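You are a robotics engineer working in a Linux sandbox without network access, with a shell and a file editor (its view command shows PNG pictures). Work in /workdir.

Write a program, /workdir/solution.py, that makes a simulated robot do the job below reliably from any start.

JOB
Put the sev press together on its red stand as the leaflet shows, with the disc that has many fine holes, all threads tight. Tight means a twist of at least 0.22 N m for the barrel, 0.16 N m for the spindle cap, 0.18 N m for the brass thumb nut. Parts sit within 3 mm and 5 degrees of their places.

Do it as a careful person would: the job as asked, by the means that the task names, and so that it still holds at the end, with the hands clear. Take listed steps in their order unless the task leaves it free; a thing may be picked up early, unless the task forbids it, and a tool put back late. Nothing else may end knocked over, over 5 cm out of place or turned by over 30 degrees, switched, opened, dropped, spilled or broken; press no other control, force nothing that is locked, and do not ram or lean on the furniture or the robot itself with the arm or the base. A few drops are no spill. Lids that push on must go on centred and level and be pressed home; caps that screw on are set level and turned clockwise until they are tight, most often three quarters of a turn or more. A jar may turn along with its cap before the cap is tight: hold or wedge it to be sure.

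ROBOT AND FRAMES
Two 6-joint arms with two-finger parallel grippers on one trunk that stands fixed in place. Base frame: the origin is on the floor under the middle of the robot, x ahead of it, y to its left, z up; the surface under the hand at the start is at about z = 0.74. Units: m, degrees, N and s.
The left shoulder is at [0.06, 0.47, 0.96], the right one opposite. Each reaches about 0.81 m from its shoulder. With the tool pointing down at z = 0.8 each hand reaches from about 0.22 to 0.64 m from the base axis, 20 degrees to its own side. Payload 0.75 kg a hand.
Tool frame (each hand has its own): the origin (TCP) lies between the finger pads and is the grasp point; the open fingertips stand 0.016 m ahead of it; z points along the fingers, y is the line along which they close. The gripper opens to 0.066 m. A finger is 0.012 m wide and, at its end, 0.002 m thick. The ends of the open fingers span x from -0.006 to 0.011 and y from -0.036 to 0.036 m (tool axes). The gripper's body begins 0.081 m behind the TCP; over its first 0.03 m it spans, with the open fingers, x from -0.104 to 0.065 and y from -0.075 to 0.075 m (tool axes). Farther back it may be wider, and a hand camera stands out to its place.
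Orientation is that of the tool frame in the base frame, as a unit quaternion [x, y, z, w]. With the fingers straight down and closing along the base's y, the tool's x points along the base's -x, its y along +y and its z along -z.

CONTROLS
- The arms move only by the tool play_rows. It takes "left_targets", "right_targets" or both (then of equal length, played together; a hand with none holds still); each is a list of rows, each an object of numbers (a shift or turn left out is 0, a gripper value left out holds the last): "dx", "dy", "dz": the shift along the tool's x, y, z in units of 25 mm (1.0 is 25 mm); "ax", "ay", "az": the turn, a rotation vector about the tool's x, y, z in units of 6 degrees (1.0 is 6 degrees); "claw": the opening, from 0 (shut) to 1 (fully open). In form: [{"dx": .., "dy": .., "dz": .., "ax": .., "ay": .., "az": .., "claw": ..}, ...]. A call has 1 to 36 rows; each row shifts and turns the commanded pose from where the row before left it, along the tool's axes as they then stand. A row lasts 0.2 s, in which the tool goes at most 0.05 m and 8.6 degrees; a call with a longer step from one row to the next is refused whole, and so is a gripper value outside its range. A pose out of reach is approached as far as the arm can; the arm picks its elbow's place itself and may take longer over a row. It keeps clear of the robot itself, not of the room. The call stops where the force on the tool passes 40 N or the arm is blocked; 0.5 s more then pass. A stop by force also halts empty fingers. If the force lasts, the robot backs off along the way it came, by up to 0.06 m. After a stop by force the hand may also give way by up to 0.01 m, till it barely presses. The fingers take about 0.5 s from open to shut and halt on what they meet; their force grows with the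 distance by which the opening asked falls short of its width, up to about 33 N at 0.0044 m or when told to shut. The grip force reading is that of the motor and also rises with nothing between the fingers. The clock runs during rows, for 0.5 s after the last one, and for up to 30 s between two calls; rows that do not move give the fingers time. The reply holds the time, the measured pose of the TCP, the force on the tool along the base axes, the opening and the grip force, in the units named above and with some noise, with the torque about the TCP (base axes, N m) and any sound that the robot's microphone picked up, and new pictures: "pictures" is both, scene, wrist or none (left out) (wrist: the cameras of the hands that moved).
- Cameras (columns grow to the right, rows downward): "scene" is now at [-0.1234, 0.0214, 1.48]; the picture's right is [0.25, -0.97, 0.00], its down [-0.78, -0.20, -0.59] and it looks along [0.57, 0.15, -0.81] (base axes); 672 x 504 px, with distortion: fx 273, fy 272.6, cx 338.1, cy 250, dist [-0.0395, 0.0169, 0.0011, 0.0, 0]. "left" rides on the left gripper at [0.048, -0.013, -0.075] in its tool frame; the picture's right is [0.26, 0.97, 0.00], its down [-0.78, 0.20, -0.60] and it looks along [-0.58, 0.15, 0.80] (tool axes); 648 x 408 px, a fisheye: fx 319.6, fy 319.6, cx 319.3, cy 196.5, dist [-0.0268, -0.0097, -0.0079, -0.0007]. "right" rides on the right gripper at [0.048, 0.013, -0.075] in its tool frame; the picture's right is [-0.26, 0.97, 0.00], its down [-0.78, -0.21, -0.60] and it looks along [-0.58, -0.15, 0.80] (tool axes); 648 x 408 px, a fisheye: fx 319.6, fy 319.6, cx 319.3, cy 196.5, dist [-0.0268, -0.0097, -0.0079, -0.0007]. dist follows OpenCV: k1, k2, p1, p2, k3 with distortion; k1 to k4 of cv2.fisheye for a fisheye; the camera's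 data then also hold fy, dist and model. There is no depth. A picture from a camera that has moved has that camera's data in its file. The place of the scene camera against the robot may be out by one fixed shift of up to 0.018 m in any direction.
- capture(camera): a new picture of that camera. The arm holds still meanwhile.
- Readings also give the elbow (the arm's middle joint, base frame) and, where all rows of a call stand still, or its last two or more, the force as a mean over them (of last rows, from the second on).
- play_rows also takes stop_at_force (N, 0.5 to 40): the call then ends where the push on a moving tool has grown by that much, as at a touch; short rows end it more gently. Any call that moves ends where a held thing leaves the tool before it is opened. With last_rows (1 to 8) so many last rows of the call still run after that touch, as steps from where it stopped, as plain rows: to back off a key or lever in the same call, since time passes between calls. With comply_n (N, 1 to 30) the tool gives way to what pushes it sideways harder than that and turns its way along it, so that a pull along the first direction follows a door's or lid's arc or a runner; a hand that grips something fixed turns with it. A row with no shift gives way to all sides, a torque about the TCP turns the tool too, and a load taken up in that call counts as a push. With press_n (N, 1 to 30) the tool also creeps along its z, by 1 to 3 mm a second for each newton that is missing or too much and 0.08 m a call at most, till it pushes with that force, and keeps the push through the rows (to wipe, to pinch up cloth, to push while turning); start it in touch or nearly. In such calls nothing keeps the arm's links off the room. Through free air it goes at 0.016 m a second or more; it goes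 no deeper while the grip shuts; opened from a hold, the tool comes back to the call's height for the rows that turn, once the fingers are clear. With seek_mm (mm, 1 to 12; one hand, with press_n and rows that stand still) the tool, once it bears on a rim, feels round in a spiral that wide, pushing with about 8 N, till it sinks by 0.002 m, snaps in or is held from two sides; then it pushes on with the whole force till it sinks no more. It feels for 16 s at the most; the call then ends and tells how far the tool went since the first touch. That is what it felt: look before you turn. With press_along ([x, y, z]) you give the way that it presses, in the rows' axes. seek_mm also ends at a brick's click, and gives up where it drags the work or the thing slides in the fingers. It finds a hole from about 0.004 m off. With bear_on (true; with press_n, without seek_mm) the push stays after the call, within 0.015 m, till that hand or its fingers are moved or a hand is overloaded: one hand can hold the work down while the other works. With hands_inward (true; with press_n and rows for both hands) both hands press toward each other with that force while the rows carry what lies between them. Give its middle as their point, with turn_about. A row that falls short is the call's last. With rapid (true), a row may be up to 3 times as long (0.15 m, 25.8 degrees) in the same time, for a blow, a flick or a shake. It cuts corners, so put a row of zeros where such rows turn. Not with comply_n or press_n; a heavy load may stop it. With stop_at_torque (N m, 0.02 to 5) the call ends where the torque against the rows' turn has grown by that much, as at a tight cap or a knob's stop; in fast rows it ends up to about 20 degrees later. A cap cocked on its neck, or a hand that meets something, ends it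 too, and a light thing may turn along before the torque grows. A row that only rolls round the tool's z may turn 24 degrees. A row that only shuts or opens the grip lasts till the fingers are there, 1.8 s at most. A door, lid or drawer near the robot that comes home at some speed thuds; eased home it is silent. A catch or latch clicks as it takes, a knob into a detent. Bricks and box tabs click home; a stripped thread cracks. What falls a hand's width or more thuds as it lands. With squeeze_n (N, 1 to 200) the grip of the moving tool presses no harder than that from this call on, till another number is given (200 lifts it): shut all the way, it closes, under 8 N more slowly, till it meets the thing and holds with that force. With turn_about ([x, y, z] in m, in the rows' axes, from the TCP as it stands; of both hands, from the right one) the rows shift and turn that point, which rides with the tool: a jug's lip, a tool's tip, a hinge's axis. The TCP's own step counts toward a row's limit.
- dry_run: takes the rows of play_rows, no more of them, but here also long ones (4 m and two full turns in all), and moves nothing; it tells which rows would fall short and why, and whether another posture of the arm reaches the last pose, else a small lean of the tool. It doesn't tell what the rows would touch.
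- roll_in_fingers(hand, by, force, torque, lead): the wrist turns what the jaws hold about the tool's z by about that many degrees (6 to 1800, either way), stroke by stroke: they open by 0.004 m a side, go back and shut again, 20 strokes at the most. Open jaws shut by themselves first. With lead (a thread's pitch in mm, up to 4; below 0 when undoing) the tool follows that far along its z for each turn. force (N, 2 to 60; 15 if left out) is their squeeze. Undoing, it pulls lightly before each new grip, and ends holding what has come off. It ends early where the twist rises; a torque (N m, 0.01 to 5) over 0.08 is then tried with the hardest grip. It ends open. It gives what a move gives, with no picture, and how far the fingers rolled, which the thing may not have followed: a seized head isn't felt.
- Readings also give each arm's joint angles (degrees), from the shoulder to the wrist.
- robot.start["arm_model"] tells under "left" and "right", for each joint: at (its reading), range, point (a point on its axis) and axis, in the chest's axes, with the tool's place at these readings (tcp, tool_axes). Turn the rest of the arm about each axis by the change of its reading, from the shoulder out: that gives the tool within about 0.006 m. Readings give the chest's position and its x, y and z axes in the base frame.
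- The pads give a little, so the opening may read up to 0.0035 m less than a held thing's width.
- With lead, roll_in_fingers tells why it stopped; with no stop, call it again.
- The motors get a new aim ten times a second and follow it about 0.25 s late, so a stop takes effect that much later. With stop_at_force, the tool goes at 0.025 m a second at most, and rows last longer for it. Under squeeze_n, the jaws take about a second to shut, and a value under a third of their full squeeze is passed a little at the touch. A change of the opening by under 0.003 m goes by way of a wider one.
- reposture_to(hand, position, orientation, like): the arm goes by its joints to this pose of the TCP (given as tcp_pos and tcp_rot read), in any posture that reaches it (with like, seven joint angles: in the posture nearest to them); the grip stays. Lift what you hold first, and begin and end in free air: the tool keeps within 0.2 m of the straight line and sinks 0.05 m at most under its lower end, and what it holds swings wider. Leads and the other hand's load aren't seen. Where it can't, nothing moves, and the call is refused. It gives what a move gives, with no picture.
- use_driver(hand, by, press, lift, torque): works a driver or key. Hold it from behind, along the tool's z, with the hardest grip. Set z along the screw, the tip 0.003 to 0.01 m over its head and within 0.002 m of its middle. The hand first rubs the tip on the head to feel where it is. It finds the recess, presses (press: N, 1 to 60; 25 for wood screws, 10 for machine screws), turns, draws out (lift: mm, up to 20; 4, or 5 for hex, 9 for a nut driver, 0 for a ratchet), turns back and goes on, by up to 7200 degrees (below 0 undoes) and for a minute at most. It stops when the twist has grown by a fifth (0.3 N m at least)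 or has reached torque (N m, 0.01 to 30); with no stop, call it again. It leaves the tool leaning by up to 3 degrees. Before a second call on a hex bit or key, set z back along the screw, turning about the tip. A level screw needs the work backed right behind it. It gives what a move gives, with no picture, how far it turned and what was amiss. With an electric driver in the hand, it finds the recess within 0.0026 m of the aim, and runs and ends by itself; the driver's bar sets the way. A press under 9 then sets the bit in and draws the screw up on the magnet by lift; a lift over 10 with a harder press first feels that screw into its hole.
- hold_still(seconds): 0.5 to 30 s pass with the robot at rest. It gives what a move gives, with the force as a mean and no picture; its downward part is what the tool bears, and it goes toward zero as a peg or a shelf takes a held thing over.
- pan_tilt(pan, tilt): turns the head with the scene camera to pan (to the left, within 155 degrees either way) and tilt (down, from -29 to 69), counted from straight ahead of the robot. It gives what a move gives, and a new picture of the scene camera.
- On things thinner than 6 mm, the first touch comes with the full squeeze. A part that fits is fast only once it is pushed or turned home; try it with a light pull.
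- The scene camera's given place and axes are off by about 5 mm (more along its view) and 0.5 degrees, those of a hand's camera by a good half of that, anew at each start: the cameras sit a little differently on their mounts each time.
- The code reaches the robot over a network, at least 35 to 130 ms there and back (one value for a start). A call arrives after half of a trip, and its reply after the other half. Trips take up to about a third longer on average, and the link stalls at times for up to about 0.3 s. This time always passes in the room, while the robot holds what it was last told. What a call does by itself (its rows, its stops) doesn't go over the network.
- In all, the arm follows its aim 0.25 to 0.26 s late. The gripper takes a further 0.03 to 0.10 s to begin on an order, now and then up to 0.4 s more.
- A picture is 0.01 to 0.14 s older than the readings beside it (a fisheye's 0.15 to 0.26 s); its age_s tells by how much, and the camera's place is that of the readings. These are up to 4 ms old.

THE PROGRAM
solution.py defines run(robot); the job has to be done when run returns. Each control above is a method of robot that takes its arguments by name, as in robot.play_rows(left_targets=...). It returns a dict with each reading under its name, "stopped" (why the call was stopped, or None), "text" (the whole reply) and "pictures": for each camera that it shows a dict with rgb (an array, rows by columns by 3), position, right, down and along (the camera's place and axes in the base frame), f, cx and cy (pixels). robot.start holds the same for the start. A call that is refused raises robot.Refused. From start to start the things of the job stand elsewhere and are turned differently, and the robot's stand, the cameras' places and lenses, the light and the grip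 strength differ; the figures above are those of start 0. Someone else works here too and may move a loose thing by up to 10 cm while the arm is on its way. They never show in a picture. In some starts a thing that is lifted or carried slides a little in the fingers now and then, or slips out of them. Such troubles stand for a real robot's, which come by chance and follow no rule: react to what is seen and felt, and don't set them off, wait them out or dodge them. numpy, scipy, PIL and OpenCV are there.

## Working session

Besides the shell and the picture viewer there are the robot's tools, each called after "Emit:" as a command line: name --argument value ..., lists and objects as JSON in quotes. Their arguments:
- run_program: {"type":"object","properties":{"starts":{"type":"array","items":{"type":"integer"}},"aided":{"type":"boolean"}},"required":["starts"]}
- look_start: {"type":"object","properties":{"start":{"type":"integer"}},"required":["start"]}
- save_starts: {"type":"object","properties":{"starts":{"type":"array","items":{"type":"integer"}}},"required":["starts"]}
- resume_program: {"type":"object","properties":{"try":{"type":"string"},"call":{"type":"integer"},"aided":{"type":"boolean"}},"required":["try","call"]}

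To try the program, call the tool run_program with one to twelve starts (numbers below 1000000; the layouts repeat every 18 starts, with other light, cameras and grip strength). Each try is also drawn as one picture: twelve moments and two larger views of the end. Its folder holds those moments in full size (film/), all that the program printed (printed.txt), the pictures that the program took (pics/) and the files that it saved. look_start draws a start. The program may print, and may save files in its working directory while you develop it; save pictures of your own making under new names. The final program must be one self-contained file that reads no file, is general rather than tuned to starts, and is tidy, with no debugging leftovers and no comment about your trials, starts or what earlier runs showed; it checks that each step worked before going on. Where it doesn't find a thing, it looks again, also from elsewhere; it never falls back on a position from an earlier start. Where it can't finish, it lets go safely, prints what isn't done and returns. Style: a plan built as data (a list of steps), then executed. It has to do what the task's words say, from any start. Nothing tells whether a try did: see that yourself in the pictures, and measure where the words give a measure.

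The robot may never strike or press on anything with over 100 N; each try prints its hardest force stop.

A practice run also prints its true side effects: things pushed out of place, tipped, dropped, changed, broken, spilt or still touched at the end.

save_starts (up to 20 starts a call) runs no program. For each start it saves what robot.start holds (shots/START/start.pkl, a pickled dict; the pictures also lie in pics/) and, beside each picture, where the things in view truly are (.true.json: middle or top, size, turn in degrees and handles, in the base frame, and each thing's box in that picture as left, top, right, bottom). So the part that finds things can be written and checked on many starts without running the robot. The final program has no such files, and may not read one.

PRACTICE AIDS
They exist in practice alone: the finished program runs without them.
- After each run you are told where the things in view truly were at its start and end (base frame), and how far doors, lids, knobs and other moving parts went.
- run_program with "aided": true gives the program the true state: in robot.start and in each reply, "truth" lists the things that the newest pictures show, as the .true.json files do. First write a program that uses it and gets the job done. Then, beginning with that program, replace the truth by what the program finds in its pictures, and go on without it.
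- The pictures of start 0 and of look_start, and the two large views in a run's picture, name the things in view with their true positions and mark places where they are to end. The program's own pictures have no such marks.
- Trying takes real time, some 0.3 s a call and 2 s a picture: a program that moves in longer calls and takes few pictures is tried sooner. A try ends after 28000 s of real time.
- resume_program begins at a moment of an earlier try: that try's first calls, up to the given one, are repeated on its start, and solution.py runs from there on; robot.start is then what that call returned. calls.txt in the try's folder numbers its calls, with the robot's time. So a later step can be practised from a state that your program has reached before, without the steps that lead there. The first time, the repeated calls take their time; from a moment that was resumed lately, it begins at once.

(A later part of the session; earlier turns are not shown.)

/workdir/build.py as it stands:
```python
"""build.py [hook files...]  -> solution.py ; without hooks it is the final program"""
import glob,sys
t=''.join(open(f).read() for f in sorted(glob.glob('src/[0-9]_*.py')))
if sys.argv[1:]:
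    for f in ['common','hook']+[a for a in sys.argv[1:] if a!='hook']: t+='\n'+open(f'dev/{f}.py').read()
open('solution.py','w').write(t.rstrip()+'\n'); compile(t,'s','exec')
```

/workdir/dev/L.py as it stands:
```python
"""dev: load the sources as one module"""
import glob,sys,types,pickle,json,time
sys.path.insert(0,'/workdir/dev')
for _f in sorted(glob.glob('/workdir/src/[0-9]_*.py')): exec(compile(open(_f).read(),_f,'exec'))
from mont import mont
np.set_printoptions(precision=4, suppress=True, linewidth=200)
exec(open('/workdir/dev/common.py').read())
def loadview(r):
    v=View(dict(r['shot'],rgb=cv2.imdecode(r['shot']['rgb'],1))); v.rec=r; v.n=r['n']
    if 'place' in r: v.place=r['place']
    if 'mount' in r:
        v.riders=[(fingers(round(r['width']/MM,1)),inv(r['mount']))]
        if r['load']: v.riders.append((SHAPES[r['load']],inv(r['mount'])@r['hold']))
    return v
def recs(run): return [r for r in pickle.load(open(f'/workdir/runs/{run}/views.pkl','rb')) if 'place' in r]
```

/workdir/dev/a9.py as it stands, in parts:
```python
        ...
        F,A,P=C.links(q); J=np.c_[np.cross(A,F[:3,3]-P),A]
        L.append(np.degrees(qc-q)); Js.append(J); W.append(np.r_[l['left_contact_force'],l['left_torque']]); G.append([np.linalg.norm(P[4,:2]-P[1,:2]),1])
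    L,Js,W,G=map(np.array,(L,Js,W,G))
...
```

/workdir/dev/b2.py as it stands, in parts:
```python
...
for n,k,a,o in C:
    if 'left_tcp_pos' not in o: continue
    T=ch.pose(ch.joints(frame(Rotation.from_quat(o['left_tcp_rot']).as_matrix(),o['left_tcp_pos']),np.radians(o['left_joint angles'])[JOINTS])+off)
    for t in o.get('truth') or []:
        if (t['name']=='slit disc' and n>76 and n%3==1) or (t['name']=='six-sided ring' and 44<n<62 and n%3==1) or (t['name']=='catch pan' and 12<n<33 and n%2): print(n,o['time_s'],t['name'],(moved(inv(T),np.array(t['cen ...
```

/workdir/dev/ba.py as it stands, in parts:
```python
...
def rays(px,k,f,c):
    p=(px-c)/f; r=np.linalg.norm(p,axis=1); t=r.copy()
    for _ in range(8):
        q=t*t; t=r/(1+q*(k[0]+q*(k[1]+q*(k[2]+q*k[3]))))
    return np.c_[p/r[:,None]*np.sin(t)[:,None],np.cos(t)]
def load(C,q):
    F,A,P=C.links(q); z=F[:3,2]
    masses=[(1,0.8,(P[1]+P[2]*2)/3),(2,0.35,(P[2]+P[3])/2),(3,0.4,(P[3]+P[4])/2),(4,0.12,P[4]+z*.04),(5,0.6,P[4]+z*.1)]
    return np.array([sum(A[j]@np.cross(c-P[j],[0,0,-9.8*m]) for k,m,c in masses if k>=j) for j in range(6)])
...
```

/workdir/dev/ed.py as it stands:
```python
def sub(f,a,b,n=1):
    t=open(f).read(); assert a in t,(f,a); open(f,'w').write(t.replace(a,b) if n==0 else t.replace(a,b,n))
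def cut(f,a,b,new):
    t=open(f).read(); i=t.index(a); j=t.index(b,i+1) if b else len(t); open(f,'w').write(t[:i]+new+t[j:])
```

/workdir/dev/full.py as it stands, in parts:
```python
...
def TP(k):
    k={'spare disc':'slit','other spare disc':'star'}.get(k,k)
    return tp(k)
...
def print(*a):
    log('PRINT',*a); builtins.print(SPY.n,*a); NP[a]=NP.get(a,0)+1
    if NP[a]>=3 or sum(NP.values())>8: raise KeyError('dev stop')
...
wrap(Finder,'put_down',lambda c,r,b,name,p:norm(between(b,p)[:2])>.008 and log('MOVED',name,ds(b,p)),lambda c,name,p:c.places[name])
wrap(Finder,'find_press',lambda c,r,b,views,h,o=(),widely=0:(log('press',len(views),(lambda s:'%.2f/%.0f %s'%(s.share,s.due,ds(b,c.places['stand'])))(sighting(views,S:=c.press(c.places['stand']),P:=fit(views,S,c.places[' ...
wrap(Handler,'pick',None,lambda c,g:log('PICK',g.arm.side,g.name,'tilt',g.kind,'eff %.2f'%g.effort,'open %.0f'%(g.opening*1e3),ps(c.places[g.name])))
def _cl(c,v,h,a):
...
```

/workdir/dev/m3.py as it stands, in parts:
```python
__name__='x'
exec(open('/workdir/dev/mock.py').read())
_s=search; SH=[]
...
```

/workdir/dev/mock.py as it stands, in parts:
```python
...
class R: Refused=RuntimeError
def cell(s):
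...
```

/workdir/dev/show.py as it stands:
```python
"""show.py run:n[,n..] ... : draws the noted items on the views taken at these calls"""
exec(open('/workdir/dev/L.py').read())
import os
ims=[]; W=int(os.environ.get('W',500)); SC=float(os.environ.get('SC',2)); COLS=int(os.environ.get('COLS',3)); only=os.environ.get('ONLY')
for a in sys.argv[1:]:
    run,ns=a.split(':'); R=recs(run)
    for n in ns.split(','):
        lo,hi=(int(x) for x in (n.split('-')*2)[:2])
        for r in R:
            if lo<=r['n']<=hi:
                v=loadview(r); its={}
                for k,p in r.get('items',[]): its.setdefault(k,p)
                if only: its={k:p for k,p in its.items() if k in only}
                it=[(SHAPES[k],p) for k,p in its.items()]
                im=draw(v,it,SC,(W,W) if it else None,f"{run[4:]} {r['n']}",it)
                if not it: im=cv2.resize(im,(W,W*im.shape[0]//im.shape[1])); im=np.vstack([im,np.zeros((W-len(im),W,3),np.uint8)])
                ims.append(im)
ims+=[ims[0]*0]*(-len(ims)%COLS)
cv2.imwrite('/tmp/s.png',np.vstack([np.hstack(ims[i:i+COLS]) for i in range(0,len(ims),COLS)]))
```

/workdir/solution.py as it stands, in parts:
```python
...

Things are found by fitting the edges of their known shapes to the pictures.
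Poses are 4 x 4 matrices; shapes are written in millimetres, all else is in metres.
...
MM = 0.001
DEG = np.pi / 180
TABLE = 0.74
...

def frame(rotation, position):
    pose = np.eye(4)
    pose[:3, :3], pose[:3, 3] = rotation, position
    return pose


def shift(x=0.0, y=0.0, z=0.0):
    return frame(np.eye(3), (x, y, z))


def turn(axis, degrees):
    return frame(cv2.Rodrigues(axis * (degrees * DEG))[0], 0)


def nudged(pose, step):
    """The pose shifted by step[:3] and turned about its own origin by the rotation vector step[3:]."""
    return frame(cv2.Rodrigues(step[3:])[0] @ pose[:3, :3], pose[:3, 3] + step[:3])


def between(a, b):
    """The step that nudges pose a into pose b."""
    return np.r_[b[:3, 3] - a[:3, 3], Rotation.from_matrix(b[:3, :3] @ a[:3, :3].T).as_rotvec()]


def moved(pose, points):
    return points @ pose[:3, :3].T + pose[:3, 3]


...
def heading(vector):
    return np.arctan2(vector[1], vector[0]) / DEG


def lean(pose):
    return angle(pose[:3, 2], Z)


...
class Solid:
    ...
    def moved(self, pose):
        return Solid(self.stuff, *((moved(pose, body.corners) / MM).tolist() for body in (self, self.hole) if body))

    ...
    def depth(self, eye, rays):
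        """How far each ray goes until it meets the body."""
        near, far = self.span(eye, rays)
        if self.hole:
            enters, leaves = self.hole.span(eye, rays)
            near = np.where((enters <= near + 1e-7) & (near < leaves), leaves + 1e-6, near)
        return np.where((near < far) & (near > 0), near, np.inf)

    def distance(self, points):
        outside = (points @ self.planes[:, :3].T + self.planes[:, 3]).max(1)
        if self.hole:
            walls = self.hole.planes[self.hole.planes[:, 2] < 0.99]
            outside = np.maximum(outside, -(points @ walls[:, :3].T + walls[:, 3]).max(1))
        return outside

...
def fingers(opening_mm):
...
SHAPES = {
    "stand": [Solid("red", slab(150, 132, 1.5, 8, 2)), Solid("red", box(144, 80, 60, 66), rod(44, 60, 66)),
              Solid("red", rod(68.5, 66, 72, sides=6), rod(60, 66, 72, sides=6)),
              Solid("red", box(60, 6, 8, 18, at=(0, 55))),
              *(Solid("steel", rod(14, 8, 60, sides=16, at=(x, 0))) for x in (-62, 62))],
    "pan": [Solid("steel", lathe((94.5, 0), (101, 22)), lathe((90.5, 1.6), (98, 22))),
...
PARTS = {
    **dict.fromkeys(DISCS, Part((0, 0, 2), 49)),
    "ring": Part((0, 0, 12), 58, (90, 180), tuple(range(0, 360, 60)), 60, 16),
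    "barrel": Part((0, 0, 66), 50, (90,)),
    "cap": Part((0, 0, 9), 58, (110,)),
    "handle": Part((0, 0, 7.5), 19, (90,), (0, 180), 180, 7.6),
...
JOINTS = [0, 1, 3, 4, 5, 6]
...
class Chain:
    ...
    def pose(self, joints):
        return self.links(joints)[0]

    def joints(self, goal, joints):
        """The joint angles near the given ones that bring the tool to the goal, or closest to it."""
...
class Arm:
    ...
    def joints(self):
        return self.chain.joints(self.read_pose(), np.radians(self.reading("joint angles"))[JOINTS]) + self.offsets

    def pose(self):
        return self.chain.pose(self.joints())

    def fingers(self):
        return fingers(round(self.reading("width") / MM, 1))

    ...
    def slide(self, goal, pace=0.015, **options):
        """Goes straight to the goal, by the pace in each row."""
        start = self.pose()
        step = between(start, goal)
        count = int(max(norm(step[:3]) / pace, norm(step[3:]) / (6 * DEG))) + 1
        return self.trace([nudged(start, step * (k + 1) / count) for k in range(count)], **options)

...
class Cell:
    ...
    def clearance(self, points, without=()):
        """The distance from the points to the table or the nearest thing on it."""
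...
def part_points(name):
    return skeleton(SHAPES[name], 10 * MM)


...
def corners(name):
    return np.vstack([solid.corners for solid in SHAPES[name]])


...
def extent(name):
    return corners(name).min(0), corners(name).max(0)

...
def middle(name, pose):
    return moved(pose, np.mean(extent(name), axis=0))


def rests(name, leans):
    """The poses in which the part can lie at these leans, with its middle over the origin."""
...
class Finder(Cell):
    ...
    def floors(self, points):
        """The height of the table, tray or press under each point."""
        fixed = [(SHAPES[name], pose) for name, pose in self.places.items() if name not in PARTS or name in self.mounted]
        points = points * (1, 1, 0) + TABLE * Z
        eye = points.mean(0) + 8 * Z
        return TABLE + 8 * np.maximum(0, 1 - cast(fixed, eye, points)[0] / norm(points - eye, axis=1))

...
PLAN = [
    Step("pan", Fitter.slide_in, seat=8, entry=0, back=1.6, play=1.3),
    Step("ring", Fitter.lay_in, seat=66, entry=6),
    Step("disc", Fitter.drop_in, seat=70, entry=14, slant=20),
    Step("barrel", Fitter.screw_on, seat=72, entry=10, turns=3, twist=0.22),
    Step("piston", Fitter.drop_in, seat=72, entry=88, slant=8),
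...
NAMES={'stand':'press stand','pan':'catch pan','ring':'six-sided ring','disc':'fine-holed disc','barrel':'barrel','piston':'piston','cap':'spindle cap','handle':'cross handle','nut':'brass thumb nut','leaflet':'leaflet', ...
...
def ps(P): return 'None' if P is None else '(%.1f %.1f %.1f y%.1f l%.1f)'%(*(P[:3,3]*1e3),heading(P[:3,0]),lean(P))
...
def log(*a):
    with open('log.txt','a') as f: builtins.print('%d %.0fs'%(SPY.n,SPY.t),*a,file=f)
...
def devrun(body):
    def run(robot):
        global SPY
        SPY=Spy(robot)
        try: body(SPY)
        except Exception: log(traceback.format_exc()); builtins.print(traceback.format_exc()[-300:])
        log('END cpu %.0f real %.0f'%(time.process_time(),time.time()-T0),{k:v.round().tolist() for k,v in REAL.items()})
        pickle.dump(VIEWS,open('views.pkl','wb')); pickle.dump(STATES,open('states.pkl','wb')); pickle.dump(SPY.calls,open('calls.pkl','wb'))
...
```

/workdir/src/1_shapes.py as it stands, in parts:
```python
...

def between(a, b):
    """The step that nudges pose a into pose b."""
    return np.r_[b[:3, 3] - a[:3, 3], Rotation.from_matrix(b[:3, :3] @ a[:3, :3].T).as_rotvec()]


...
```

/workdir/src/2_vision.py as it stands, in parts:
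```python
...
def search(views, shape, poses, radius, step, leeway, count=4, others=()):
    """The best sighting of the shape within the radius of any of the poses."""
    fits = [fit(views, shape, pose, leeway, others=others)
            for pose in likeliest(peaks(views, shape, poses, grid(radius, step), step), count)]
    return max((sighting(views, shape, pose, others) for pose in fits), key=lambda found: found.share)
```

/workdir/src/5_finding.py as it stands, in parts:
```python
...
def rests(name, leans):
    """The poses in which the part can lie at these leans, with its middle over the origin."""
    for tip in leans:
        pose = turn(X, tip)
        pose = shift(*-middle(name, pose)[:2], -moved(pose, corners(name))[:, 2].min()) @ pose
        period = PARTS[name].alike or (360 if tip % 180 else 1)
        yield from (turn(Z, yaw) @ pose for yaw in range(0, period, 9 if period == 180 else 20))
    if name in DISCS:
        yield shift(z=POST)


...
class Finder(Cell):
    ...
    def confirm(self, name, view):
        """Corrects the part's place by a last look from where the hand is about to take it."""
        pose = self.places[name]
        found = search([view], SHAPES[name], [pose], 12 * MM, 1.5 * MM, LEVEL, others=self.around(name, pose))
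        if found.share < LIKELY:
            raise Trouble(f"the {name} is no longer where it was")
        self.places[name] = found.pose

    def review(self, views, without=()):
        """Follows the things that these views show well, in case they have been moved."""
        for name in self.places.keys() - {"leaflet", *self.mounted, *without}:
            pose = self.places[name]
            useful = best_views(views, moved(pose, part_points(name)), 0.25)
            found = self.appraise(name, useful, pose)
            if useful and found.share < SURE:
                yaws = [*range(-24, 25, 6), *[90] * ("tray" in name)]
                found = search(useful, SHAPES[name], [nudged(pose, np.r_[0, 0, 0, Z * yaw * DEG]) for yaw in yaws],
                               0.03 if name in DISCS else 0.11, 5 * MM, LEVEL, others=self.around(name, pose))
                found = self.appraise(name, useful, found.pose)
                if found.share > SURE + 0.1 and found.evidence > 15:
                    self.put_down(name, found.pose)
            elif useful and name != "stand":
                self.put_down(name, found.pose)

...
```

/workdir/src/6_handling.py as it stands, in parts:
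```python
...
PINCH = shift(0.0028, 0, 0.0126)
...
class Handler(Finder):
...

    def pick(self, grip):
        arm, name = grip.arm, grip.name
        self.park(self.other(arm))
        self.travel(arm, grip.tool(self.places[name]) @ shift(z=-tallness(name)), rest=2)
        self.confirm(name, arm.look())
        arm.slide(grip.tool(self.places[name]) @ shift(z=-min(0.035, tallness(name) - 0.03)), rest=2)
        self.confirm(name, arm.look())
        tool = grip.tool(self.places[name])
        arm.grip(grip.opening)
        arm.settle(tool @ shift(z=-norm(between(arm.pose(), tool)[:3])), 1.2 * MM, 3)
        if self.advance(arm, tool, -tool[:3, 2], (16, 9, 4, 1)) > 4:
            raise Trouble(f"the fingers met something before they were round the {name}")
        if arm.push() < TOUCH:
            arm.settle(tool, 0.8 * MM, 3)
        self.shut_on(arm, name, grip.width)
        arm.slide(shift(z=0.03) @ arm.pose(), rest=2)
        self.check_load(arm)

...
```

Emit:
run_program --starts '[23,32,33,24]' --aided true

```text
start 23: the program ran to its end; ended at 239 s after 86 calls; force stops 0; side effects: press pan is still touched; picture: runs/014_start23/film.png
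truly, at the start (base frame, m): press stand middle [0.427, 0.194, 0.776], turned -90.0 degrees; catch pan middle [0.462, 0.565, 0.755], turned 164.0 degrees; six-sided ring middle [0.389, 0.05, 0.752], turned -90.0 degrees; fine-holed disc middle [0.317, 0.475, 0.759], turned -93.0 degrees; piston middle [0.394, -0.03, 0.76], turned -90.0 degrees; cross handle middle [0.363, -0.101, 0.751], turned -166.0 degrees; barrel middle [0.569, -0.069, 0.784], turned 15.0 degrees; spindle cap middle [0.432, -0.198, 0.784], turned -151.0 degrees; brass thumb nut middle [0.318, 0.192, 0.749], turned -48.0 degrees; slit disc middle [0.314, 0.398, 0.759], turned -93.0 degrees; green tray middle [0.389, 0.472, 0.749], turned -93.0 degrees; grey tray middle [0.389, -0.025, 0.748], turned -90.0 degrees; star disc middle [0.321, 0.553, 0.759], turned -93.0 degrees; leaflet middle [0.671, 0.194, 0.873], turned -91.0 degrees
truly, at the end (base frame, m): press stand middle [0.427, 0.194, 0.776], turned -90.0 degrees; catch pan middle [0.299, 0.197, 0.842], turned -90.0 degrees; six-sided ring middle [0.389, 0.05, 0.752], turned -90.0 degrees; fine-holed disc middle [0.317, 0.475, 0.759], turned -93.0 degrees; piston middle [0.394, -0.03, 0.76], turned -90.0 degrees; cross handle middle [0.363, -0.101, 0.751], turned -166.0 degrees; barrel middle [0.569, -0.069, 0.784], turned 15.0 degrees; spindle cap middle [0.432, -0.198, 0.784], turned -151.0 degrees; brass thumb nut middle [0.318, 0.192, 0.749], turned -48.0 degrees; slit disc middle [0.314, 0.398, 0.759], turned -93.0 degrees; folded yellow t-shirt middle [0.433, -0.509, 0.77], turned -89.0 degrees; grey tray middle [0.389, -0.025, 0.748], turned -90.0 degrees; folded yellow t-shirt middle [0.437, -0.505, 0.75], turned -91.0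 degrees; green tray middle [0.389, 0.472, 0.749], turned -93.0 degrees; star disc middle [0.321, 0.553, 0.759], turned -93.0 degrees; leaflet middle [0.671, 0.194, 0.873], turned -91.0 degrees
)
           ~~~~~~~~~~~~~~~^^^^^^^^^^^^^^^^^^^^^^^^^^^^^^^^^^^^^^^^^^^^^^^^^^^^^^^^^^^^^^^^^^^^^^^^^^^^^^
  File "solution.py", line 1799, in g
    b=before(s,*a,**k) if before else None; t=time.process_time()
      ~~~~~~^^^^^^^^^^
TypeError: <lambda>() got an unexpected keyword argument 'widely'

start 32: the program ran to its end; ended at 273 s after 112 calls; force stops 0; side effects: press pan is still touched; picture: runs/014_start32/film.png
truly, at the start (base frame, m): press stand middle [0.473, 0.18, 0.776], turned -174.0 degrees; catch pan middle [0.478, 0.453, 0.755], turned 8.0 degrees; six-sided ring middle [0.439, 0.0, 0.752], turned -90.0 degrees; fine-holed disc middle [0.367, 0.405, 0.759], turned -82.0 degrees; piston middle [0.293, -0.151, 0.756], turned 71.0 degrees; cross handle middle [0.364, -0.03, 0.76], turned -90.0 degrees; barrel middle [0.518, -0.026, 0.788], turned 80.0 degrees; spindle cap middle [0.463, -0.116, 0.788], turned -90.0 degrees; brass thumb nut middle [0.348, 0.133, 0.749], turned 2.0 degrees; slit disc middle [0.378, 0.328, 0.759], turned -82.0 degrees; grey tray middle [0.439, -0.075, 0.748], turned -90.0 degrees; green tray middle [0.438, 0.415, 0.749], turned -82.0 degrees; star disc middle [0.355, 0.482, 0.759], turned -82.0 degrees; leaflet middle [0.722, 0.12, 0.873], turned -98.0 degrees
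truly, at the end (base frame, m): press stand middle [0.473, 0.18, 0.776], turned -174.0 degrees; catch pan middle [0.461, 0.307, 0.841], turned -174.0 degrees; six-sided ring middle [0.439, 0.0, 0.752], turned -90.0 degrees; fine-holed disc middle [0.367, 0.405, 0.759], turned -82.0 degrees; piston middle [0.293, -0.151, 0.756], turned 71.0 degrees; cross handle middle [0.364, -0.03, 0.76], turned -90.0 degrees; barrel middle [0.518, -0.026, 0.788], turned 80.0 degrees; spindle cap middle [0.463, -0.116, 0.788], turned -90.0 degrees; brass thumb nut middle [0.348, 0.133, 0.749], turned 2.0 degrees; slit disc middle [0.378, 0.328, 0.759], turned -82.0 degrees; green tray middle [0.438, 0.415, 0.749], turned -82.0 degrees; star disc middle [0.355, 0.482, 0.759], turned -82.0 degrees; folded yellow t-shirt middle [0.483, -0.559, 0.77], turned -89.0 degrees; folded yellow t-shirt middle [0.487, -0.555, 0.75], turned -91.0 degrees; leaflet middle [0.722, 0.12, 0.873], turned -98.0 degrees; grey tray middle [0.439, -0.075, 0.748], turned -90.0 degrees
82 Trouble: the fingers missed the pan; trying again.
)
           ~~~~~~~~~~~~~~~^^^^^^^^^^^^^^^^^^^^^^^^^^^^^^^^^^^^^^^^^^^^^^^^^^^^^^^^^^^^^^^^^^^^^^^^^^^^^^
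  File "solution.py", line 1799, in g
    b=before(s,*a,**k) if before else None; t=time.process_time()
      ~~~~~~^^^^^^^^^^
TypeError: <lambda>() got an unexpected keyword argument 'widely'

start 33: the program ran to its end; ended at 232 s after 87 calls; force stops 0; side effects: press pan is still touched; picture: runs/014_start33/film.png
truly, at the start (base frame, m): press stand middle [0.363, 0.216, 0.776], turned 39.0 degrees; catch pan middle [0.43, 0.428, 0.755], turned 17.0 degrees; six-sided ring middle [0.368, 0.051, 0.752], turned -91.0 degrees; fine-holed disc middle [0.322, 0.46, 0.759], turned -87.0 degrees; piston middle [0.541, -0.079, 0.756], turned 34.0 degrees; cross handle middle [0.293, 0.022, 0.76], turned -91.0 degrees; barrel middle [0.292, -0.208, 0.784], turned -162.0 degrees; spindle cap middle [0.378, -0.098, 0.788], turned 103.0 degrees; brass thumb nut middle [0.431, -0.205, 0.749], turned -80.0 degrees; grey tray middle [0.368, -0.024, 0.748], turned -91.0 degrees; slit disc middle [0.326, 0.382, 0.759], turned -87.0 degrees
truly, at the end (base frame, m): press stand middle [0.363, 0.216, 0.776], turned 39.0 degrees; catch pan middle [0.444, 0.117, 0.837], turned 39.0 degrees; six-sided ring middle [0.368, 0.051, 0.752], turned -91.0 degrees; fine-holed disc middle [0.322, 0.46, 0.759], turned -87.0 degrees; piston middle [0.541, -0.079, 0.756], turned 34.0 degrees; cross handle middle [0.293, 0.022, 0.76], turned -91.0 degrees; barrel middle [0.292, -0.208, 0.784], turned -162.0 degrees; spindle cap middle [0.378, -0.098, 0.788], turned 103.0 degrees; brass thumb nut middle [0.431, -0.205, 0.749], turned -80.0 degrees; grey tray middle [0.368, -0.024, 0.748], turned -91.0 degrees; leaflet middle [0.652, 0.256, 0.873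], turned -87.0 degrees; folded yellow t-shirt middle [0.433, -0.509, 0.77], turned -89.0 degrees; folded yellow t-shirt middle [0.437, -0.505, 0.75], turned -91.0 degrees; slit disc middle [0.326, 0.382, 0.759], turned -87.0 degrees; green tray middle [0.394, 0.463, 0.749], turned -87.0 degrees; blue basket middle [0.664, -0.538, 0.757], turned 0.0 degrees
)
           ~~~~~~~~~~~~~~~^^^^^^^^^^^^^^^^^^^^^^^^^^^^^^^^^^^^^^^^^^^^^^^^^^^^^^^^^^^^^^^^^^^^^^^^^^^^^^
  File "solution.py", line 1799, in g
    b=before(s,*a,**k) if before else None; t=time.process_time()
      ~~~~~~^^^^^^^^^^
TypeError: <lambda>() got an unexpected keyword argument 'widely'

start 24: the program ran to its end; ended at 335 s after 123 calls; force stops 0; side effects: press pan is still touched; picture: runs/014_start24/film.png
truly, at the start (base frame, m): press stand middle [0.484, 0.169, 0.776], turned -117.0 degrees; catch pan middle [0.5, 0.426, 0.755], turned 118.0 degrees; six-sided ring middle [0.308, 0.083, 0.748], turned -107.0 degrees; fine-holed disc middle [0.367, 0.415, 0.759], turned -90.0 degrees; piston middle [0.371, -0.125, 0.76], turned -82.0 degrees; cross handle middle [0.306, 0.21, 0.747], turned 86.0 degrees; barrel middle [0.415, -0.017, 0.788], turned -39.0 degrees; spindle cap middle [0.578, -0.244, 0.784], turned 126.0 degrees; brass thumb nut middle [0.467, -0.165, 0.753], turned -32.0 degrees; grey tray middle [0.439, -0.075, 0.748], turned -90.0 degrees; slit disc middle [0.367, 0.337, 0.759], turned -90.0 degrees; green tray middle [0.439, 0.415, 0.749], turned -90.0 degrees; leaflet middle [0.722, 0.19, 0.873], turned -93.0 degrees
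truly, at the end (base frame, m): press stand middle [0.426, 0.171, 0.776], turned -115.0 degrees; catch pan middle [0.31, 0.226, 0.842], turned -115.0 degrees; six-sided ring middle [0.308, 0.083, 0.748], turned -107.0 degrees; fine-holed disc middle [0.367, 0.415, 0.759], turned -90.0 degrees; piston middle [0.371, -0.125, 0.76], turned -82.0 degrees; cross handle middle [0.306, 0.21, 0.747], turned 86.0 degrees; barrel middle [0.415, -0.017, 0.788], turned -39.0 degrees; spindle cap middle [0.578, -0.244, 0.784], turned 126.0 degrees; brass thumb nut middle [0.467, -0.165, 0.753], turned -32.0 degrees; slit disc middle [0.367, 0.337, 0.759], turned -90.0 degrees; green tray middle [0.439, 0.415, 0.749], turned -90.0 degrees; folded yellow t-shirt middle [0.483, -0.559, 0.77], turned -89.0 degrees; star disc middle [0.367, 0.493, 0.759], turned -90.0 degrees; folded yellow t-shirt middle [0.487, -0.555, 0.75], turned -91.0 degrees; grey tray middle [0.439, -0.075, 0.748], turned -90.0 degrees; leaflet middle [0.722, 0.19, 0.873], turned -93.0 degrees
)
           ~~~~~~~~~~~~~~~^^^^^^^^^^^^^^^^^^^^^^^^^^^^^^^^^^^^^^^^^^^^^^^^^^^^^^^^^^^^^^^^^^^^^^^^^^^^^^
  File "solution.py", line 1799, in g
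    b=before(s,*a,**k) if before else None; t=time.process_time()
      ~~~~~~^^^^^^^^^^
TypeError: <lambda>() got an unexpected keyword argument 'widely'
```

```bash
cd /workdir && export OPENBLAS_NUM_THREADS=1 && python3 - <<'E'
exec(open('dev/ed.py').read())
sub('dev/full.py',"lambda c,*a:c.places['stand'])","lambda c,*a,**k:c.places['stand'])")
sub('dev/full.py',"lambda c,g:log('PICK'","lambda c,g,*a:log('PICK'")
sub('dev/full.py',"        b=before(s,*a,**k) if before else None; t=time.process_time()\n","""        b=None
        try: b=before(s,*a,**k) if before else None
        except Exception as e: log('HOOKERR',name,repr(e))
        t=time.process_time()
""")
sub('src/6_handling.py',"def pick(self, grip):","def pick(self, grip, lift=0.03):")
sub('src/6_handling.py',"arm.slide(shift(z=0.03) @ arm.pose(), rest=2)","arm.slide(shift(z=lift) @ arm.pose(), rest=2)")
E
cat > dev/fake.py <<'E'
"""fake.py LAYOUT [seed] [trouble rate]: crude stand-in robot that runs solution.py offline, to catch program errors"""
import os,runpy
__name__='x'
exec(open('/workdir/dev/mock.py').read())
COL=dict(red=(170,50,50),steel=(200,200,205),dark=(50,50,58),brass=(190,150,50),wood=(175,115,85),paper=(225,220,215),green=(60,130,105),grey=(120,122,135),finger=(35,38,45),unseen=(35,38,45))
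SEAT={s.part:s for s in PLAN}
class Fake:
    class Refused(Exception): pass
    def __init__(s,n,seed,rate):
        c=cell(n); s.c=c; s.P=c.places; s.rng=np.random.default_rng(seed); s.rate=rate; s.t=0; s.st=st=c.robot.start; s.on=[]; s.turned={}
        if 'green tray' not in s.P:
            g=s.P['green tray']=shift(z=-.018)@s.P['disc']@shift(y=.072)
        s.P.setdefault('other spare disc',s.P['disc']@shift(-.078)); s.P.setdefault('leaflet',shift(.72,.15,TABLE)@turn(Z,-90))
        s.A={a.side:dict(ch=a.chain,q=a.joints(),w=.066,m=a.mount,load=None,F=0.) for a in c.arms}
        s.start=dict(st,**s.read()); s.start['pictures']=st['pictures']
    def tool(s,a): return a['ch'].pose(a['q'])
    def read(s,stopped=None,**k):
        o=dict(stopped=stopped,time_s=s.t,**k)
        for h,a in s.A.items():
            T=s.tool(a); j=np.zeros(7); j[JOINTS]=a['q']/DEG
            o.update({h+'_tcp_pos':T[:3,3],h+'_tcp_rot':Rotation.from_matrix(T[:3,:3]).as_quat(),h+'_contact_force':Z*(3+a['F']),h+'_torque':Z*0,h+'_width':a['w'],h+'_joint angles':j})
        o['truth']=[dict(name=NAMES[{'spare disc':'slit','other spare disc':'star'}.get(k,k)],centre=(p@shift(y=-.0235*(k=='pan')))[:3,3],foot_top_z=[p[2,3]],yaw=heading(p[:3,0]),tilt=round(lean(p))) for k,p in s.P.items()]
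        return o
    def shot(s,cam,place):
        sh=dict(s.st['pictures'][cam],position=place[:3,3],right=place[:3,0],down=place[:3,1],along=place[:3,2]); H,W=sh['rgb'].shape[:2]
        if not hasattr(s,cam):
            K=np.array([[sh['f'],0,sh['cx']],[0,sh['fy'],sh['cy']],[0,0,1]]); uv=np.dstack(np.indices((H,W))[::-1]).reshape(-1,1,2).astype(float)
            r=np.c_[(cv2.fisheye if cam!='scene' else cv2).undistortPoints(uv,K,np.array(sh['dist'],float))[:,0],np.ones(H*W)]; setattr(s,cam,r/norm(r,axis=1)[:,None])
        eye=place[:3,3]; rays=getattr(s,cam)@place[:3,:3].T; D=np.where(rays[:,2]<-.01,(TABLE-eye[2])/np.minimum(rays[:,2],-.01),5); C=np.tile((165.,172,158),(H*W,1))
        for shape,p in [(SHAPES[k],p) for k,p in s.P.items()]+[(fingers(round(a['w']/MM,1)),s.tool(a)) for a in s.A.values()]:
            e=moved(inv(p),eye)
            for so in shape:
                d=moved(p,so.corners)-eye; d/=norm(d,axis=1)[:,None]; m=d.mean(0)/norm(d.mean(0)); i=np.nonzero(rays@m>=(d@m).min()-1e-3)[0]; r=rays[i]@p[:3,:3]
                lo,hi=((b-e)/r for b in (so.corners.min(0),so.corners.max(0))); k=np.minimum(lo,hi).max(1)<np.maximum(lo,hi).min(1); i,r=i[k],r[k]
                if not len(i): continue
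                t=so.depth(e,r); k=t<D[i]; D[i[k]]=t[k]; C[i[k]]=COL[so.stuff]
                if p is s.P['disc']:
                    q=(e+r[k]*t[k,None])[:,:2]; C[i[k][(norm(q%.005-.0025,axis=1)<.0011)&(norm(q,axis=1)<.018)]]*=.3
        Q=(rays*D[:,None]).reshape(H,W,3); n=np.cross(np.gradient(Q,axis=0),np.gradient(Q,axis=1)); n/=norm(n,axis=2)[...,None]+1e-15
        sh['rgb']=np.clip(cv2.GaussianBlur(C.reshape(H,W,3)*cv2.medianBlur((.7+.3*n@(.3,.3,.9)).astype(np.float32),5)[...,None],(0,0),.6),0,255).astype(np.uint8); return s.read(pictures={cam:sh})
    def capture(s,camera): return s.shot(camera,s.tool(s.A[camera])@s.A[camera]['m'])
    def pan_tilt(s,pan,tilt): return s.shot('scene',shift(*s.st['pictures']['scene']['position'])@turn(Z,pan-90)@turn(X,-90-tilt))
    def hold_still(s,seconds): return s.read()
    def rel(s,k): return inv(s.P['stand']@shift(z=SEAT[k].seat*MM))@s.P[k]
    def at(s,k): return k in SEAT and norm(s.rel(k)[:2,3])<.003 and lean(s.P[k])<8 and k!='pan'
    def fall(s,k,tumble=False):
        p=s.P[k]
        if s.at(k):
            if k not in s.on: s.on.append(k)
            if not SEAT[k].twist: s.P[k]=s.P['stand']@shift(z=SEAT[k].seat*MM)@turn(Z,heading(s.rel(k)[:3,0]))
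            return
        tip=s.rng.choice([0,*PARTS[k].falls]) if tumble else min([0,*PARTS[k].falls],key=lambda t:abs(t-lean(p))-25*(t==0)); m=middle(k,p)
        while tumble and s.c.clearance(np.r_[m[:2],TABLE+.03][None],[k,'green tray','grey tray'])<extent(k)[1].max() : m=m+s.rng.normal(0,.01,3)
        s.P[k]=shift(*m[:2],s.c.floors(m[None])[0] if k!='pan' else TABLE+.004+.004*(norm(s.rel(k)[:2,3])<.05))@turn(Z,heading(p[:3,0]))@next(rests(k,[tip]))
    def play_rows(s,left_targets=None,right_targets=None,**o):
        a=s.A['left' if left_targets else 'right']; rows=left_targets or right_targets; assert 0<len(rows)<=36; s.t+=.5+.2*len(rows)
        for r in rows:
            v=np.array([r.get(k,0.) for k in ('dx','dy','dz','ax','ay','az')])*np.repeat([.025,6*DEG],3)
            if norm(v[:3])>.05 or norm(v[3:])>8.6*DEG: raise s.Refused('long row')
            a['q']=a['ch'].joints(s.tool(a)@nudged(np.eye(4),v),a['q']); k=a['load']; a['F']=0.
            if k:
                old=s.P[k]; s.P[k]=s.tool(a)@a['hold']
                if s.at(k):
                    full=SEAT[k].turns*360; z=.002*(full-s.turned.get(k,0))/360-s.rel(k)[2,3]
                    if z>-.0015 and full: s.turned[k]=max(0,s.turned.get(k,0)-between(old,s.P[k])[5]/DEG)
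                    if z>-1e-4: a['q']=a['ch'].joints(shift(z=z)@s.tool(a),a['q']); s.P[k]=s.tool(a)@a['hold']; a['F']=4+z*1e4
                    if full and s.turned.get(k,0)>full: s.turned[k]=full; return s.read('torque')
                elif s.rng.random()<s.rate/40: s.fall(k,True); a['load']=None; a['w']=0.; print('FAKE drop',k,ps(s.P[k])); return s.read('the held thing left the tool')
            if 'claw' in r:
                w=r['claw']*.066
                if k and w>a['w']: s.fall(k); a['load']=None
                if not a['load']:
                    T=s.tool(a); line=moved(T@PINCH,np.linspace(-1,1,133)[:,None]*Y*a['w']/2); a['w']=w
                    for k in PARTS if w==0 else []:
                        hit=np.nonzero(np.min([so.distance(moved(inv(s.P[k]),line)) for so in SHAPES[k]],0)<.001)[0]
                        if len(hit): a.update(load=k,hold=inv(T)@s.P[k],w=norm(line[hit[-1]]-line[hit[0]])-.002)
        if s.rng.random()<s.rate/40 and not any(a['load'] for a in s.A.values()):
            k=s.rng.choice([k for k in [*SEAT,'stand'] if k not in s.on and k!='disc' and not(k in('pan','stand') and norm(s.rel('pan')[:2,3])<.05)] or ['leaflet']); p=nudged(s.P[k],np.r_[s.rng.normal(0,.04,2),0,0,0,s.rng.normal(0,.1)])
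            if s.c.clearance(moved(p,part_points(k))+.002*Z,[k])>0: s.P[k]=p; print('FAKE move',k)
        return s.read()
a=[*map(float,sys.argv[1:]),0,0]; R=Fake(int(a[0]),int(a[1]),a[2]); d=f'/workdir/runs/fake{int(a[0])}'; os.system(f'rm -rf {d}; mkdir -p {d}'); os.chdir(d)
runpy.run_path('/workdir/solution.py')['run'](R); print('fake',a[0],'cpu %.0f'%time.process_time(),s_:=' '.join(k+ps(R.rel(k)) for k in SEAT if norm(R.rel(k)[:3,3])>.003))
E
python3 build.py full; awk '$1>70 && $1<110' runs/014_start32/log.txt | cut -c1-150; (timeout 560 python3 dev/fake.py 5 > /tmp/m1 2>&1 & timeout 560 python3 dev/fake.py 4 > /tmp/m2 2>&1; wait); tail -n 15 /tmp/m1 /tmp/m2
```

```text
71 201s confirm pan 0.55 [-0.4 0.3 -0.1 | 0.0 -0.0 0.7]
77 207s advance left 2.6 [1.7 -1.3 2.6 | -0.0 0.0 -0.0] P 7.7 
82 211s PRINT Trouble: the fingers missed the pan; trying again.
90 230s press 2 0.78/426 [0.2 0.2 -0.0 | 0.0 0.0 0.1] true (473.0 180.0 740.0 y-174.0 l0.0)
94 246s seek pan 2 1 0.70/85 (-35.0 -301.2 6.5 y175.9 l0.0) true (-34.4 -300.5 4.0 y177.0 t0)
94 246s PICK left pan tilt (0, 0) eff 0.12 open 32 (476.4 481.7 746.4 y1.9 l0.0)
96 251s confirm pan 0.69 [0.7 -1.7 -0.1 | -0.0 -0.0 0.9]
98 253s confirm pan 0.61 [0.1 0.4 -0.0 | 0.0 -0.0 0.1]
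103 258s advance left 2.2 [0.9 -0.8 2.2 | -0.2 -0.4 -0.4] P 6.8 
109 263s inhand pan [1.0 -0.7 0.3 | 0.0 0.0 0.3] 0.76 (-36.5 -298.3 32.6 y176.6 l0.5) true (-34.4 -300.5 31.0 y177.0 t0) w 0.0173
==> /tmp/m1 <==
117 The pan doesn't sit right; trying again.
139 Trouble: the fingers missed the pan; trying again.
163 Trouble: the fingers missed the pan; trying again.
199 The pan doesn't sit right; trying again.
238 The pan doesn't sit right; trying again.
esn't sit right; trying again.")
    ~~~~~^^^^^^^^^^^^^^^^^^^^^^^^^^^^^^^^^^^^^^^^^^^^^^^^^^^^^
  File "/workdir/solution.py", line 1818, in print
    if NP[a]>=3 or sum(NP.values())>8: raise KeyError('dev stop')
                                       ^^^^^^^^^^^^^^^^^^^^^^^^^^
KeyError: 'dev stop'

fake 5.0 cpu 79 pan(-5.3 -6.0 0.0 y-0.2 l0.0) ring(144.0 -38.0 -62.0 y0.0 l0.0) disc(-281.0 -109.0 -52.0 y-3.0 l0.0) barrel(263.0 142.0 -72.0 y105.0 l0.0) piston(224.0 -33.0 -68.0 y0.0 l0.0) cap(392.0 5.0 -148.0 y-61.0 l0.0) handle(295.0 -64.0 -210.8 y-76.0 l0.0) nut(2.0 -108.0 -225.6 y42.0 l0.0)

==> /tmp/m2 <==
187 The ring doesn't sit right; trying again.
213 Trouble: the fingers missed the ring; trying again.
242 Trouble: the fingers missed the ring; trying again.
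254 Trouble: a part lies where no hand can move it from; trying again.
280 Trouble: the fingers missed the ring; trying again.
    print(f"Trouble: {trouble}; trying again.")
    ~~~~~^^^^^^^^^^^^^^^^^^^^^^^^^^^^^^^^^^^^^^
  File "/workdir/solution.py", line 1818, in print
    if NP[a]>=3 or sum(NP.values())>8: raise KeyError('dev stop')
                                       ^^^^^^^^^^^^^^^^^^^^^^^^^^
KeyError: 'dev stop'

fake 4.0 cpu 108 ring(-1.3 2.7 -58.0 y-120.0 l0.0) disc(-137.0 255.4 -52.0 y-84.0 l0.0) barrel(-142.9 51.0 -72.0 y-174.0 l0.0) piston(102.7 -247.6 -72.0 y-174.0 l0.0) cap(-43.7 -238.7 -144.0 y-103.0 l0.0) handle(-162.9 -235.8 -204.8 y99.0 l0.0) nut(42.4 -412.8 -225.6 y-155.0 l0.0)
```

```bash
cd /workdir && export OPENBLAS_NUM_THREADS=1 && python3 - <<'E'
exec(open('dev/ed.py').read())
sub('dev/fake.py',"a['q']=a['ch'].joints(s.tool(a)@nudged(np.eye(4),v),a['q']);","a['aim']=a['ch'].joints(a['ch'].pose(a['aim'])@nudged(np.eye(4),v),a['aim']); lo,hi=a['fr'](a['q']); a['q']=np.clip(a['q'],a['aim']-hi,a['aim']-lo);")
sub('dev/fake.py',"q=a.joints(),","q=a.joints(),aim=a.joints(),fr=a.friction,")
sub('dev/fake.py',"        for h,a in s.A.items():\n","        for h,a in s.A.items():\n            if stopped: a['aim']=a['q']\n")
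import pickle
for n,k,a,o in pickle.load(open('runs/014_start32/calls.pkl','rb')):
    if 76<n<83: print(n,k,o['left_width'],o['left_grasp_force'],o['left_tcp_pos'],[(t['centre'],t['yaw']) for t in o.get('truth',[]) if t['name']=='catch pan'],str(a)[:60])
E
grep -A3 'seek pan 2' runs/014_start32/log.txt | head -4;  W=500 SC=1.3 COLS=4 python3 dev/show.py 014_start32:65-71; (timeout 560 python3 dev/fake.py 5 > /tmp/m1 2>&1 & timeout 560 python3 dev/fake.py 4 > /tmp/m2 2>&1; wait); tail -n 15 /tmp/m1 /tmp/m2
```

```text
77 play_rows 0.031 0.1 [0.4754, 0.4107, 0.7768] [([0.478, 0.453, 0.759], 9.0)] {'left_targets': [{'dx': -0.05532596426438108, 'dy': 0.04673
78 play_rows 0.0306 0.0 [0.4758, 0.4112, 0.776] [([0.478, 0.453, 0.759], 9.0)] {'left_targets': [{'dx': -0.024504785599159806, 'dy': 0.1279
79 play_rows 0.0312 0.1 [0.4757, 0.4111, 0.776] [([0.479, 0.453, 0.759], 9.0)] {'left_targets': [{'dx': -0.002820204318905173, 'dy': 0.0437
80 play_rows 0.0311 0.7 [0.4755, 0.4113, 0.7761] [([0.478, 0.453, 0.759], 9.0)] {'left_targets': [{'dx': -0.029974331046518365, 'dy': 0.0635
81 play_rows 0.0001 24.7 [0.4749, 0.4118, 0.7767] [([0.474, 0.456, 0.759], 4.0)] {'left_targets': [{'claw': 0.0}, {'dx': 0.0}]}
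82 play_rows 0.0301 0.7 [0.4734, 0.4124, 0.7763] [([0.478, 0.456, 0.759], 6.0)] {'left_targets': [{'claw': 0.44696969696969696}, {'dx': 0.0}
67 195s seek pan 2 1 0.66/70 (-31.0 -294.5 4.3 y172.5 l0.0) true (-32.7 -294.5 4.0 y-178.0 t0)
67 195s PICK left pan tilt (0, 0) eff 0.11 open 32 (473.5 474.4 744.2 y-1.6 l0.0)
69 200s confirm pan 0.65 [2.6 -1.1 1.9 | -0.0 -0.0 -0.1]
71 201s confirm pan 0.55 [-0.4 0.3 -0.1 | 0.0 -0.0 0.7]
==> /tmp/m1 <==
156 Trouble: the fingers missed the disc; trying again.
178 Trouble: the fingers missed the disc; trying again.
201 Trouble: the fingers missed the disc; trying again.
    print(f"Trouble: {trouble}; trying again.")
    ~~~~~^^^^^^^^^^^^^^^^^^^^^^^^^^^^^^^^^^^^^^
  File "/workdir/solution.py", line 1818, in print
    if NP[a]>=3 or sum(NP.values())>8: raise KeyError('dev stop')
                                       ^^^^^^^^^^^^^^^^^^^^^^^^^^
KeyError: 'dev stop'

fake 5.0 cpu 76 disc(-281.0 -109.0 -52.0 y-3.0 l0.0) barrel(263.0 142.0 -72.0 y105.0 l0.0) piston(224.0 -33.0 -68.0 y0.0 l0.0) cap(392.0 5.0 -148.0 y-61.0 l0.0) handle(295.0 -64.0 -210.8 y-76.0 l0.0) nut(2.0 -108.0 -225.6 y42.0 l0.0)

==> /tmp/m2 <==
185 Trouble: the fingers missed the disc; trying again.
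207 Trouble: the fingers missed the disc; trying again.
229 Trouble: the fingers missed the disc; trying again.
    print(f"Trouble: {trouble}; trying again.")
    ~~~~~^^^^^^^^^^^^^^^^^^^^^^^^^^^^^^^^^^^^^^
  File "/workdir/solution.py", line 1818, in print
    if NP[a]>=3 or sum(NP.values())>8: raise KeyError('dev stop')
                                       ^^^^^^^^^^^^^^^^^^^^^^^^^^
KeyError: 'dev stop'

fake 4.0 cpu 82 disc(-137.0 255.4 -52.0 y-84.0 l0.0) barrel(-142.9 51.0 -72.0 y-174.0 l0.0) piston(102.7 -247.6 -72.0 y-174.0 l0.0) cap(-43.7 -238.7 -144.0 y-103.0 l0.0) handle(-162.9 -235.8 -204.8 y99.0 l0.0) nut(42.4 -412.8 -225.6 y-155.0 l0.0)
```

View /tmp/s.png

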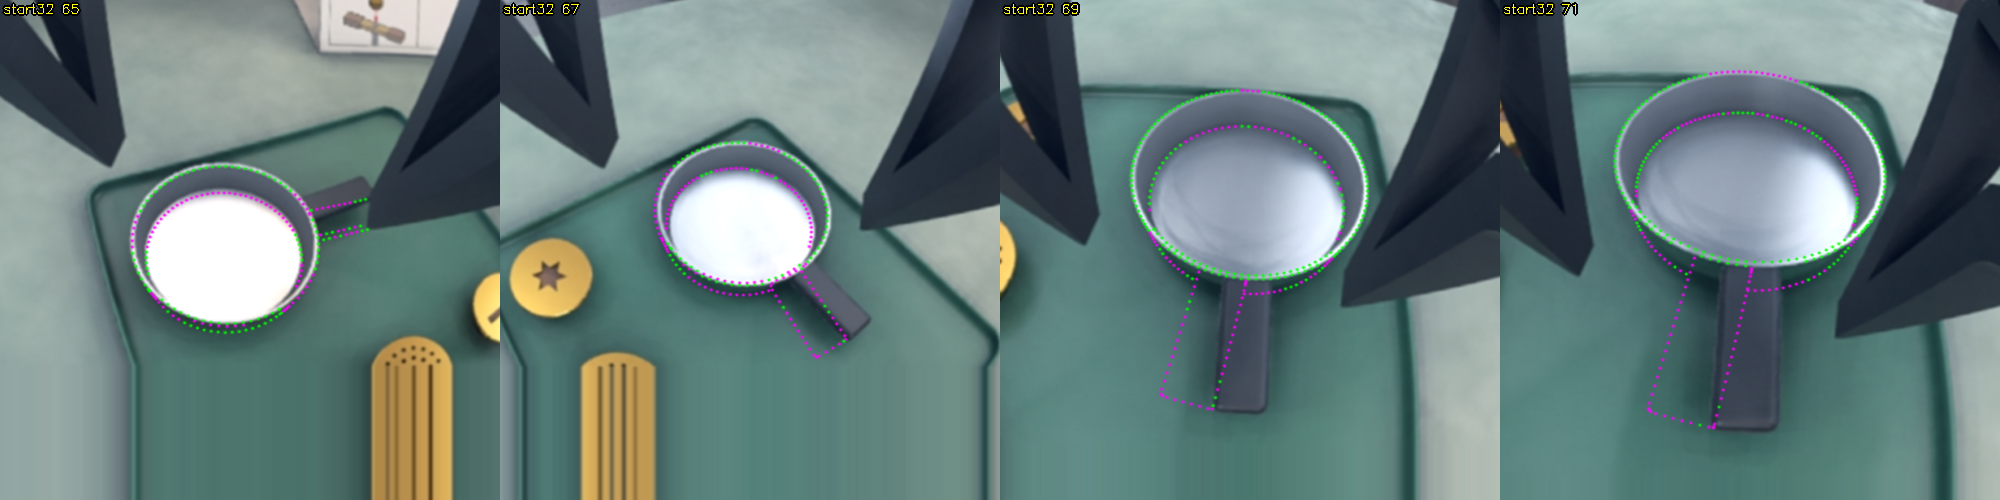

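```bash
cd /workdir && export OPENBLAS_NUM_THREADS=1 && python3 - <<'E'
exec(open('dev/ed.py').read())
sub('src/5_finding.py',"range(0, period, 9 if period == 180 else 20))","range(0, period, 6 if name in (\"pan\", \"handle\") else 15))")
sub('src/5_finding.py','''        found = search([view], SHAPES[name], [pose], 12 * MM,''','''        poses = [spun(pose, yaw) for yaw in (range(-12, 13, 3) if PARTS[name].alike else [0])]
        found = search([view], SHAPES[name], poses, 12 * MM,''')
sub('src/5_finding.py',"[nudged(pose, np.r_[0, 0, 0, Z * yaw * DEG]) for yaw in yaws]","[spun(pose, yaw) for yaw in yaws]")
sub('src/1_shapes.py','def between(','''def spun(pose, degrees):
    """The pose turned about the plumb line through its origin."""
    return nudged(pose, np.r_[0, 0, 0, Z * degrees * DEG])


def between(''')
sub('dev/fake.py',"so.distance(moved(inv(s.P[k]),line)) for so in SHAPES[k]]","so.distance(moved(inv(s.P[k]),line+T[:3,2]*z)) for so in SHAPES[k] for z in (0,.002)]")
E
python3 build.py full; (timeout 570 python3 dev/fake.py 5 > /tmp/m1 2>&1 & timeout 570 python3 dev/fake.py 4 > /tmp/m2 2>&1; wait); tail -n 15 /tmp/m1 /tmp/m2
```

```text
==> /tmp/m1 <==
546 The sev press is put together.
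fake 5.0 cpu 180 

==> /tmp/m2 <==
356 The piston doesn't sit right; trying again.
444 Trouble: the piston is not to be found; trying again.
520 Trouble: the piston is not to be found; trying again.
596 Trouble: the piston is not to be found; trying again.
    print(f"Trouble: {trouble}; trying again.")
    ~~~~~^^^^^^^^^^^^^^^^^^^^^^^^^^^^^^^^^^^^^^
  File "/workdir/solution.py", line 1824, in print
    if NP[a]>=3 or sum(NP.values())>8: raise KeyError('dev stop')
                                       ^^^^^^^^^^^^^^^^^^^^^^^^^^
KeyError: 'dev stop'

fake 4.0 cpu 275 disc(-3.9 3.2 -62.0 y59.5 l0.0) cap(-43.7 -238.7 -144.0 y-103.0 l0.0) handle(-162.9 -235.8 -204.8 y99.0 l0.0) nut(42.4 -412.8 -225.6 y-155.0 l0.0)
```

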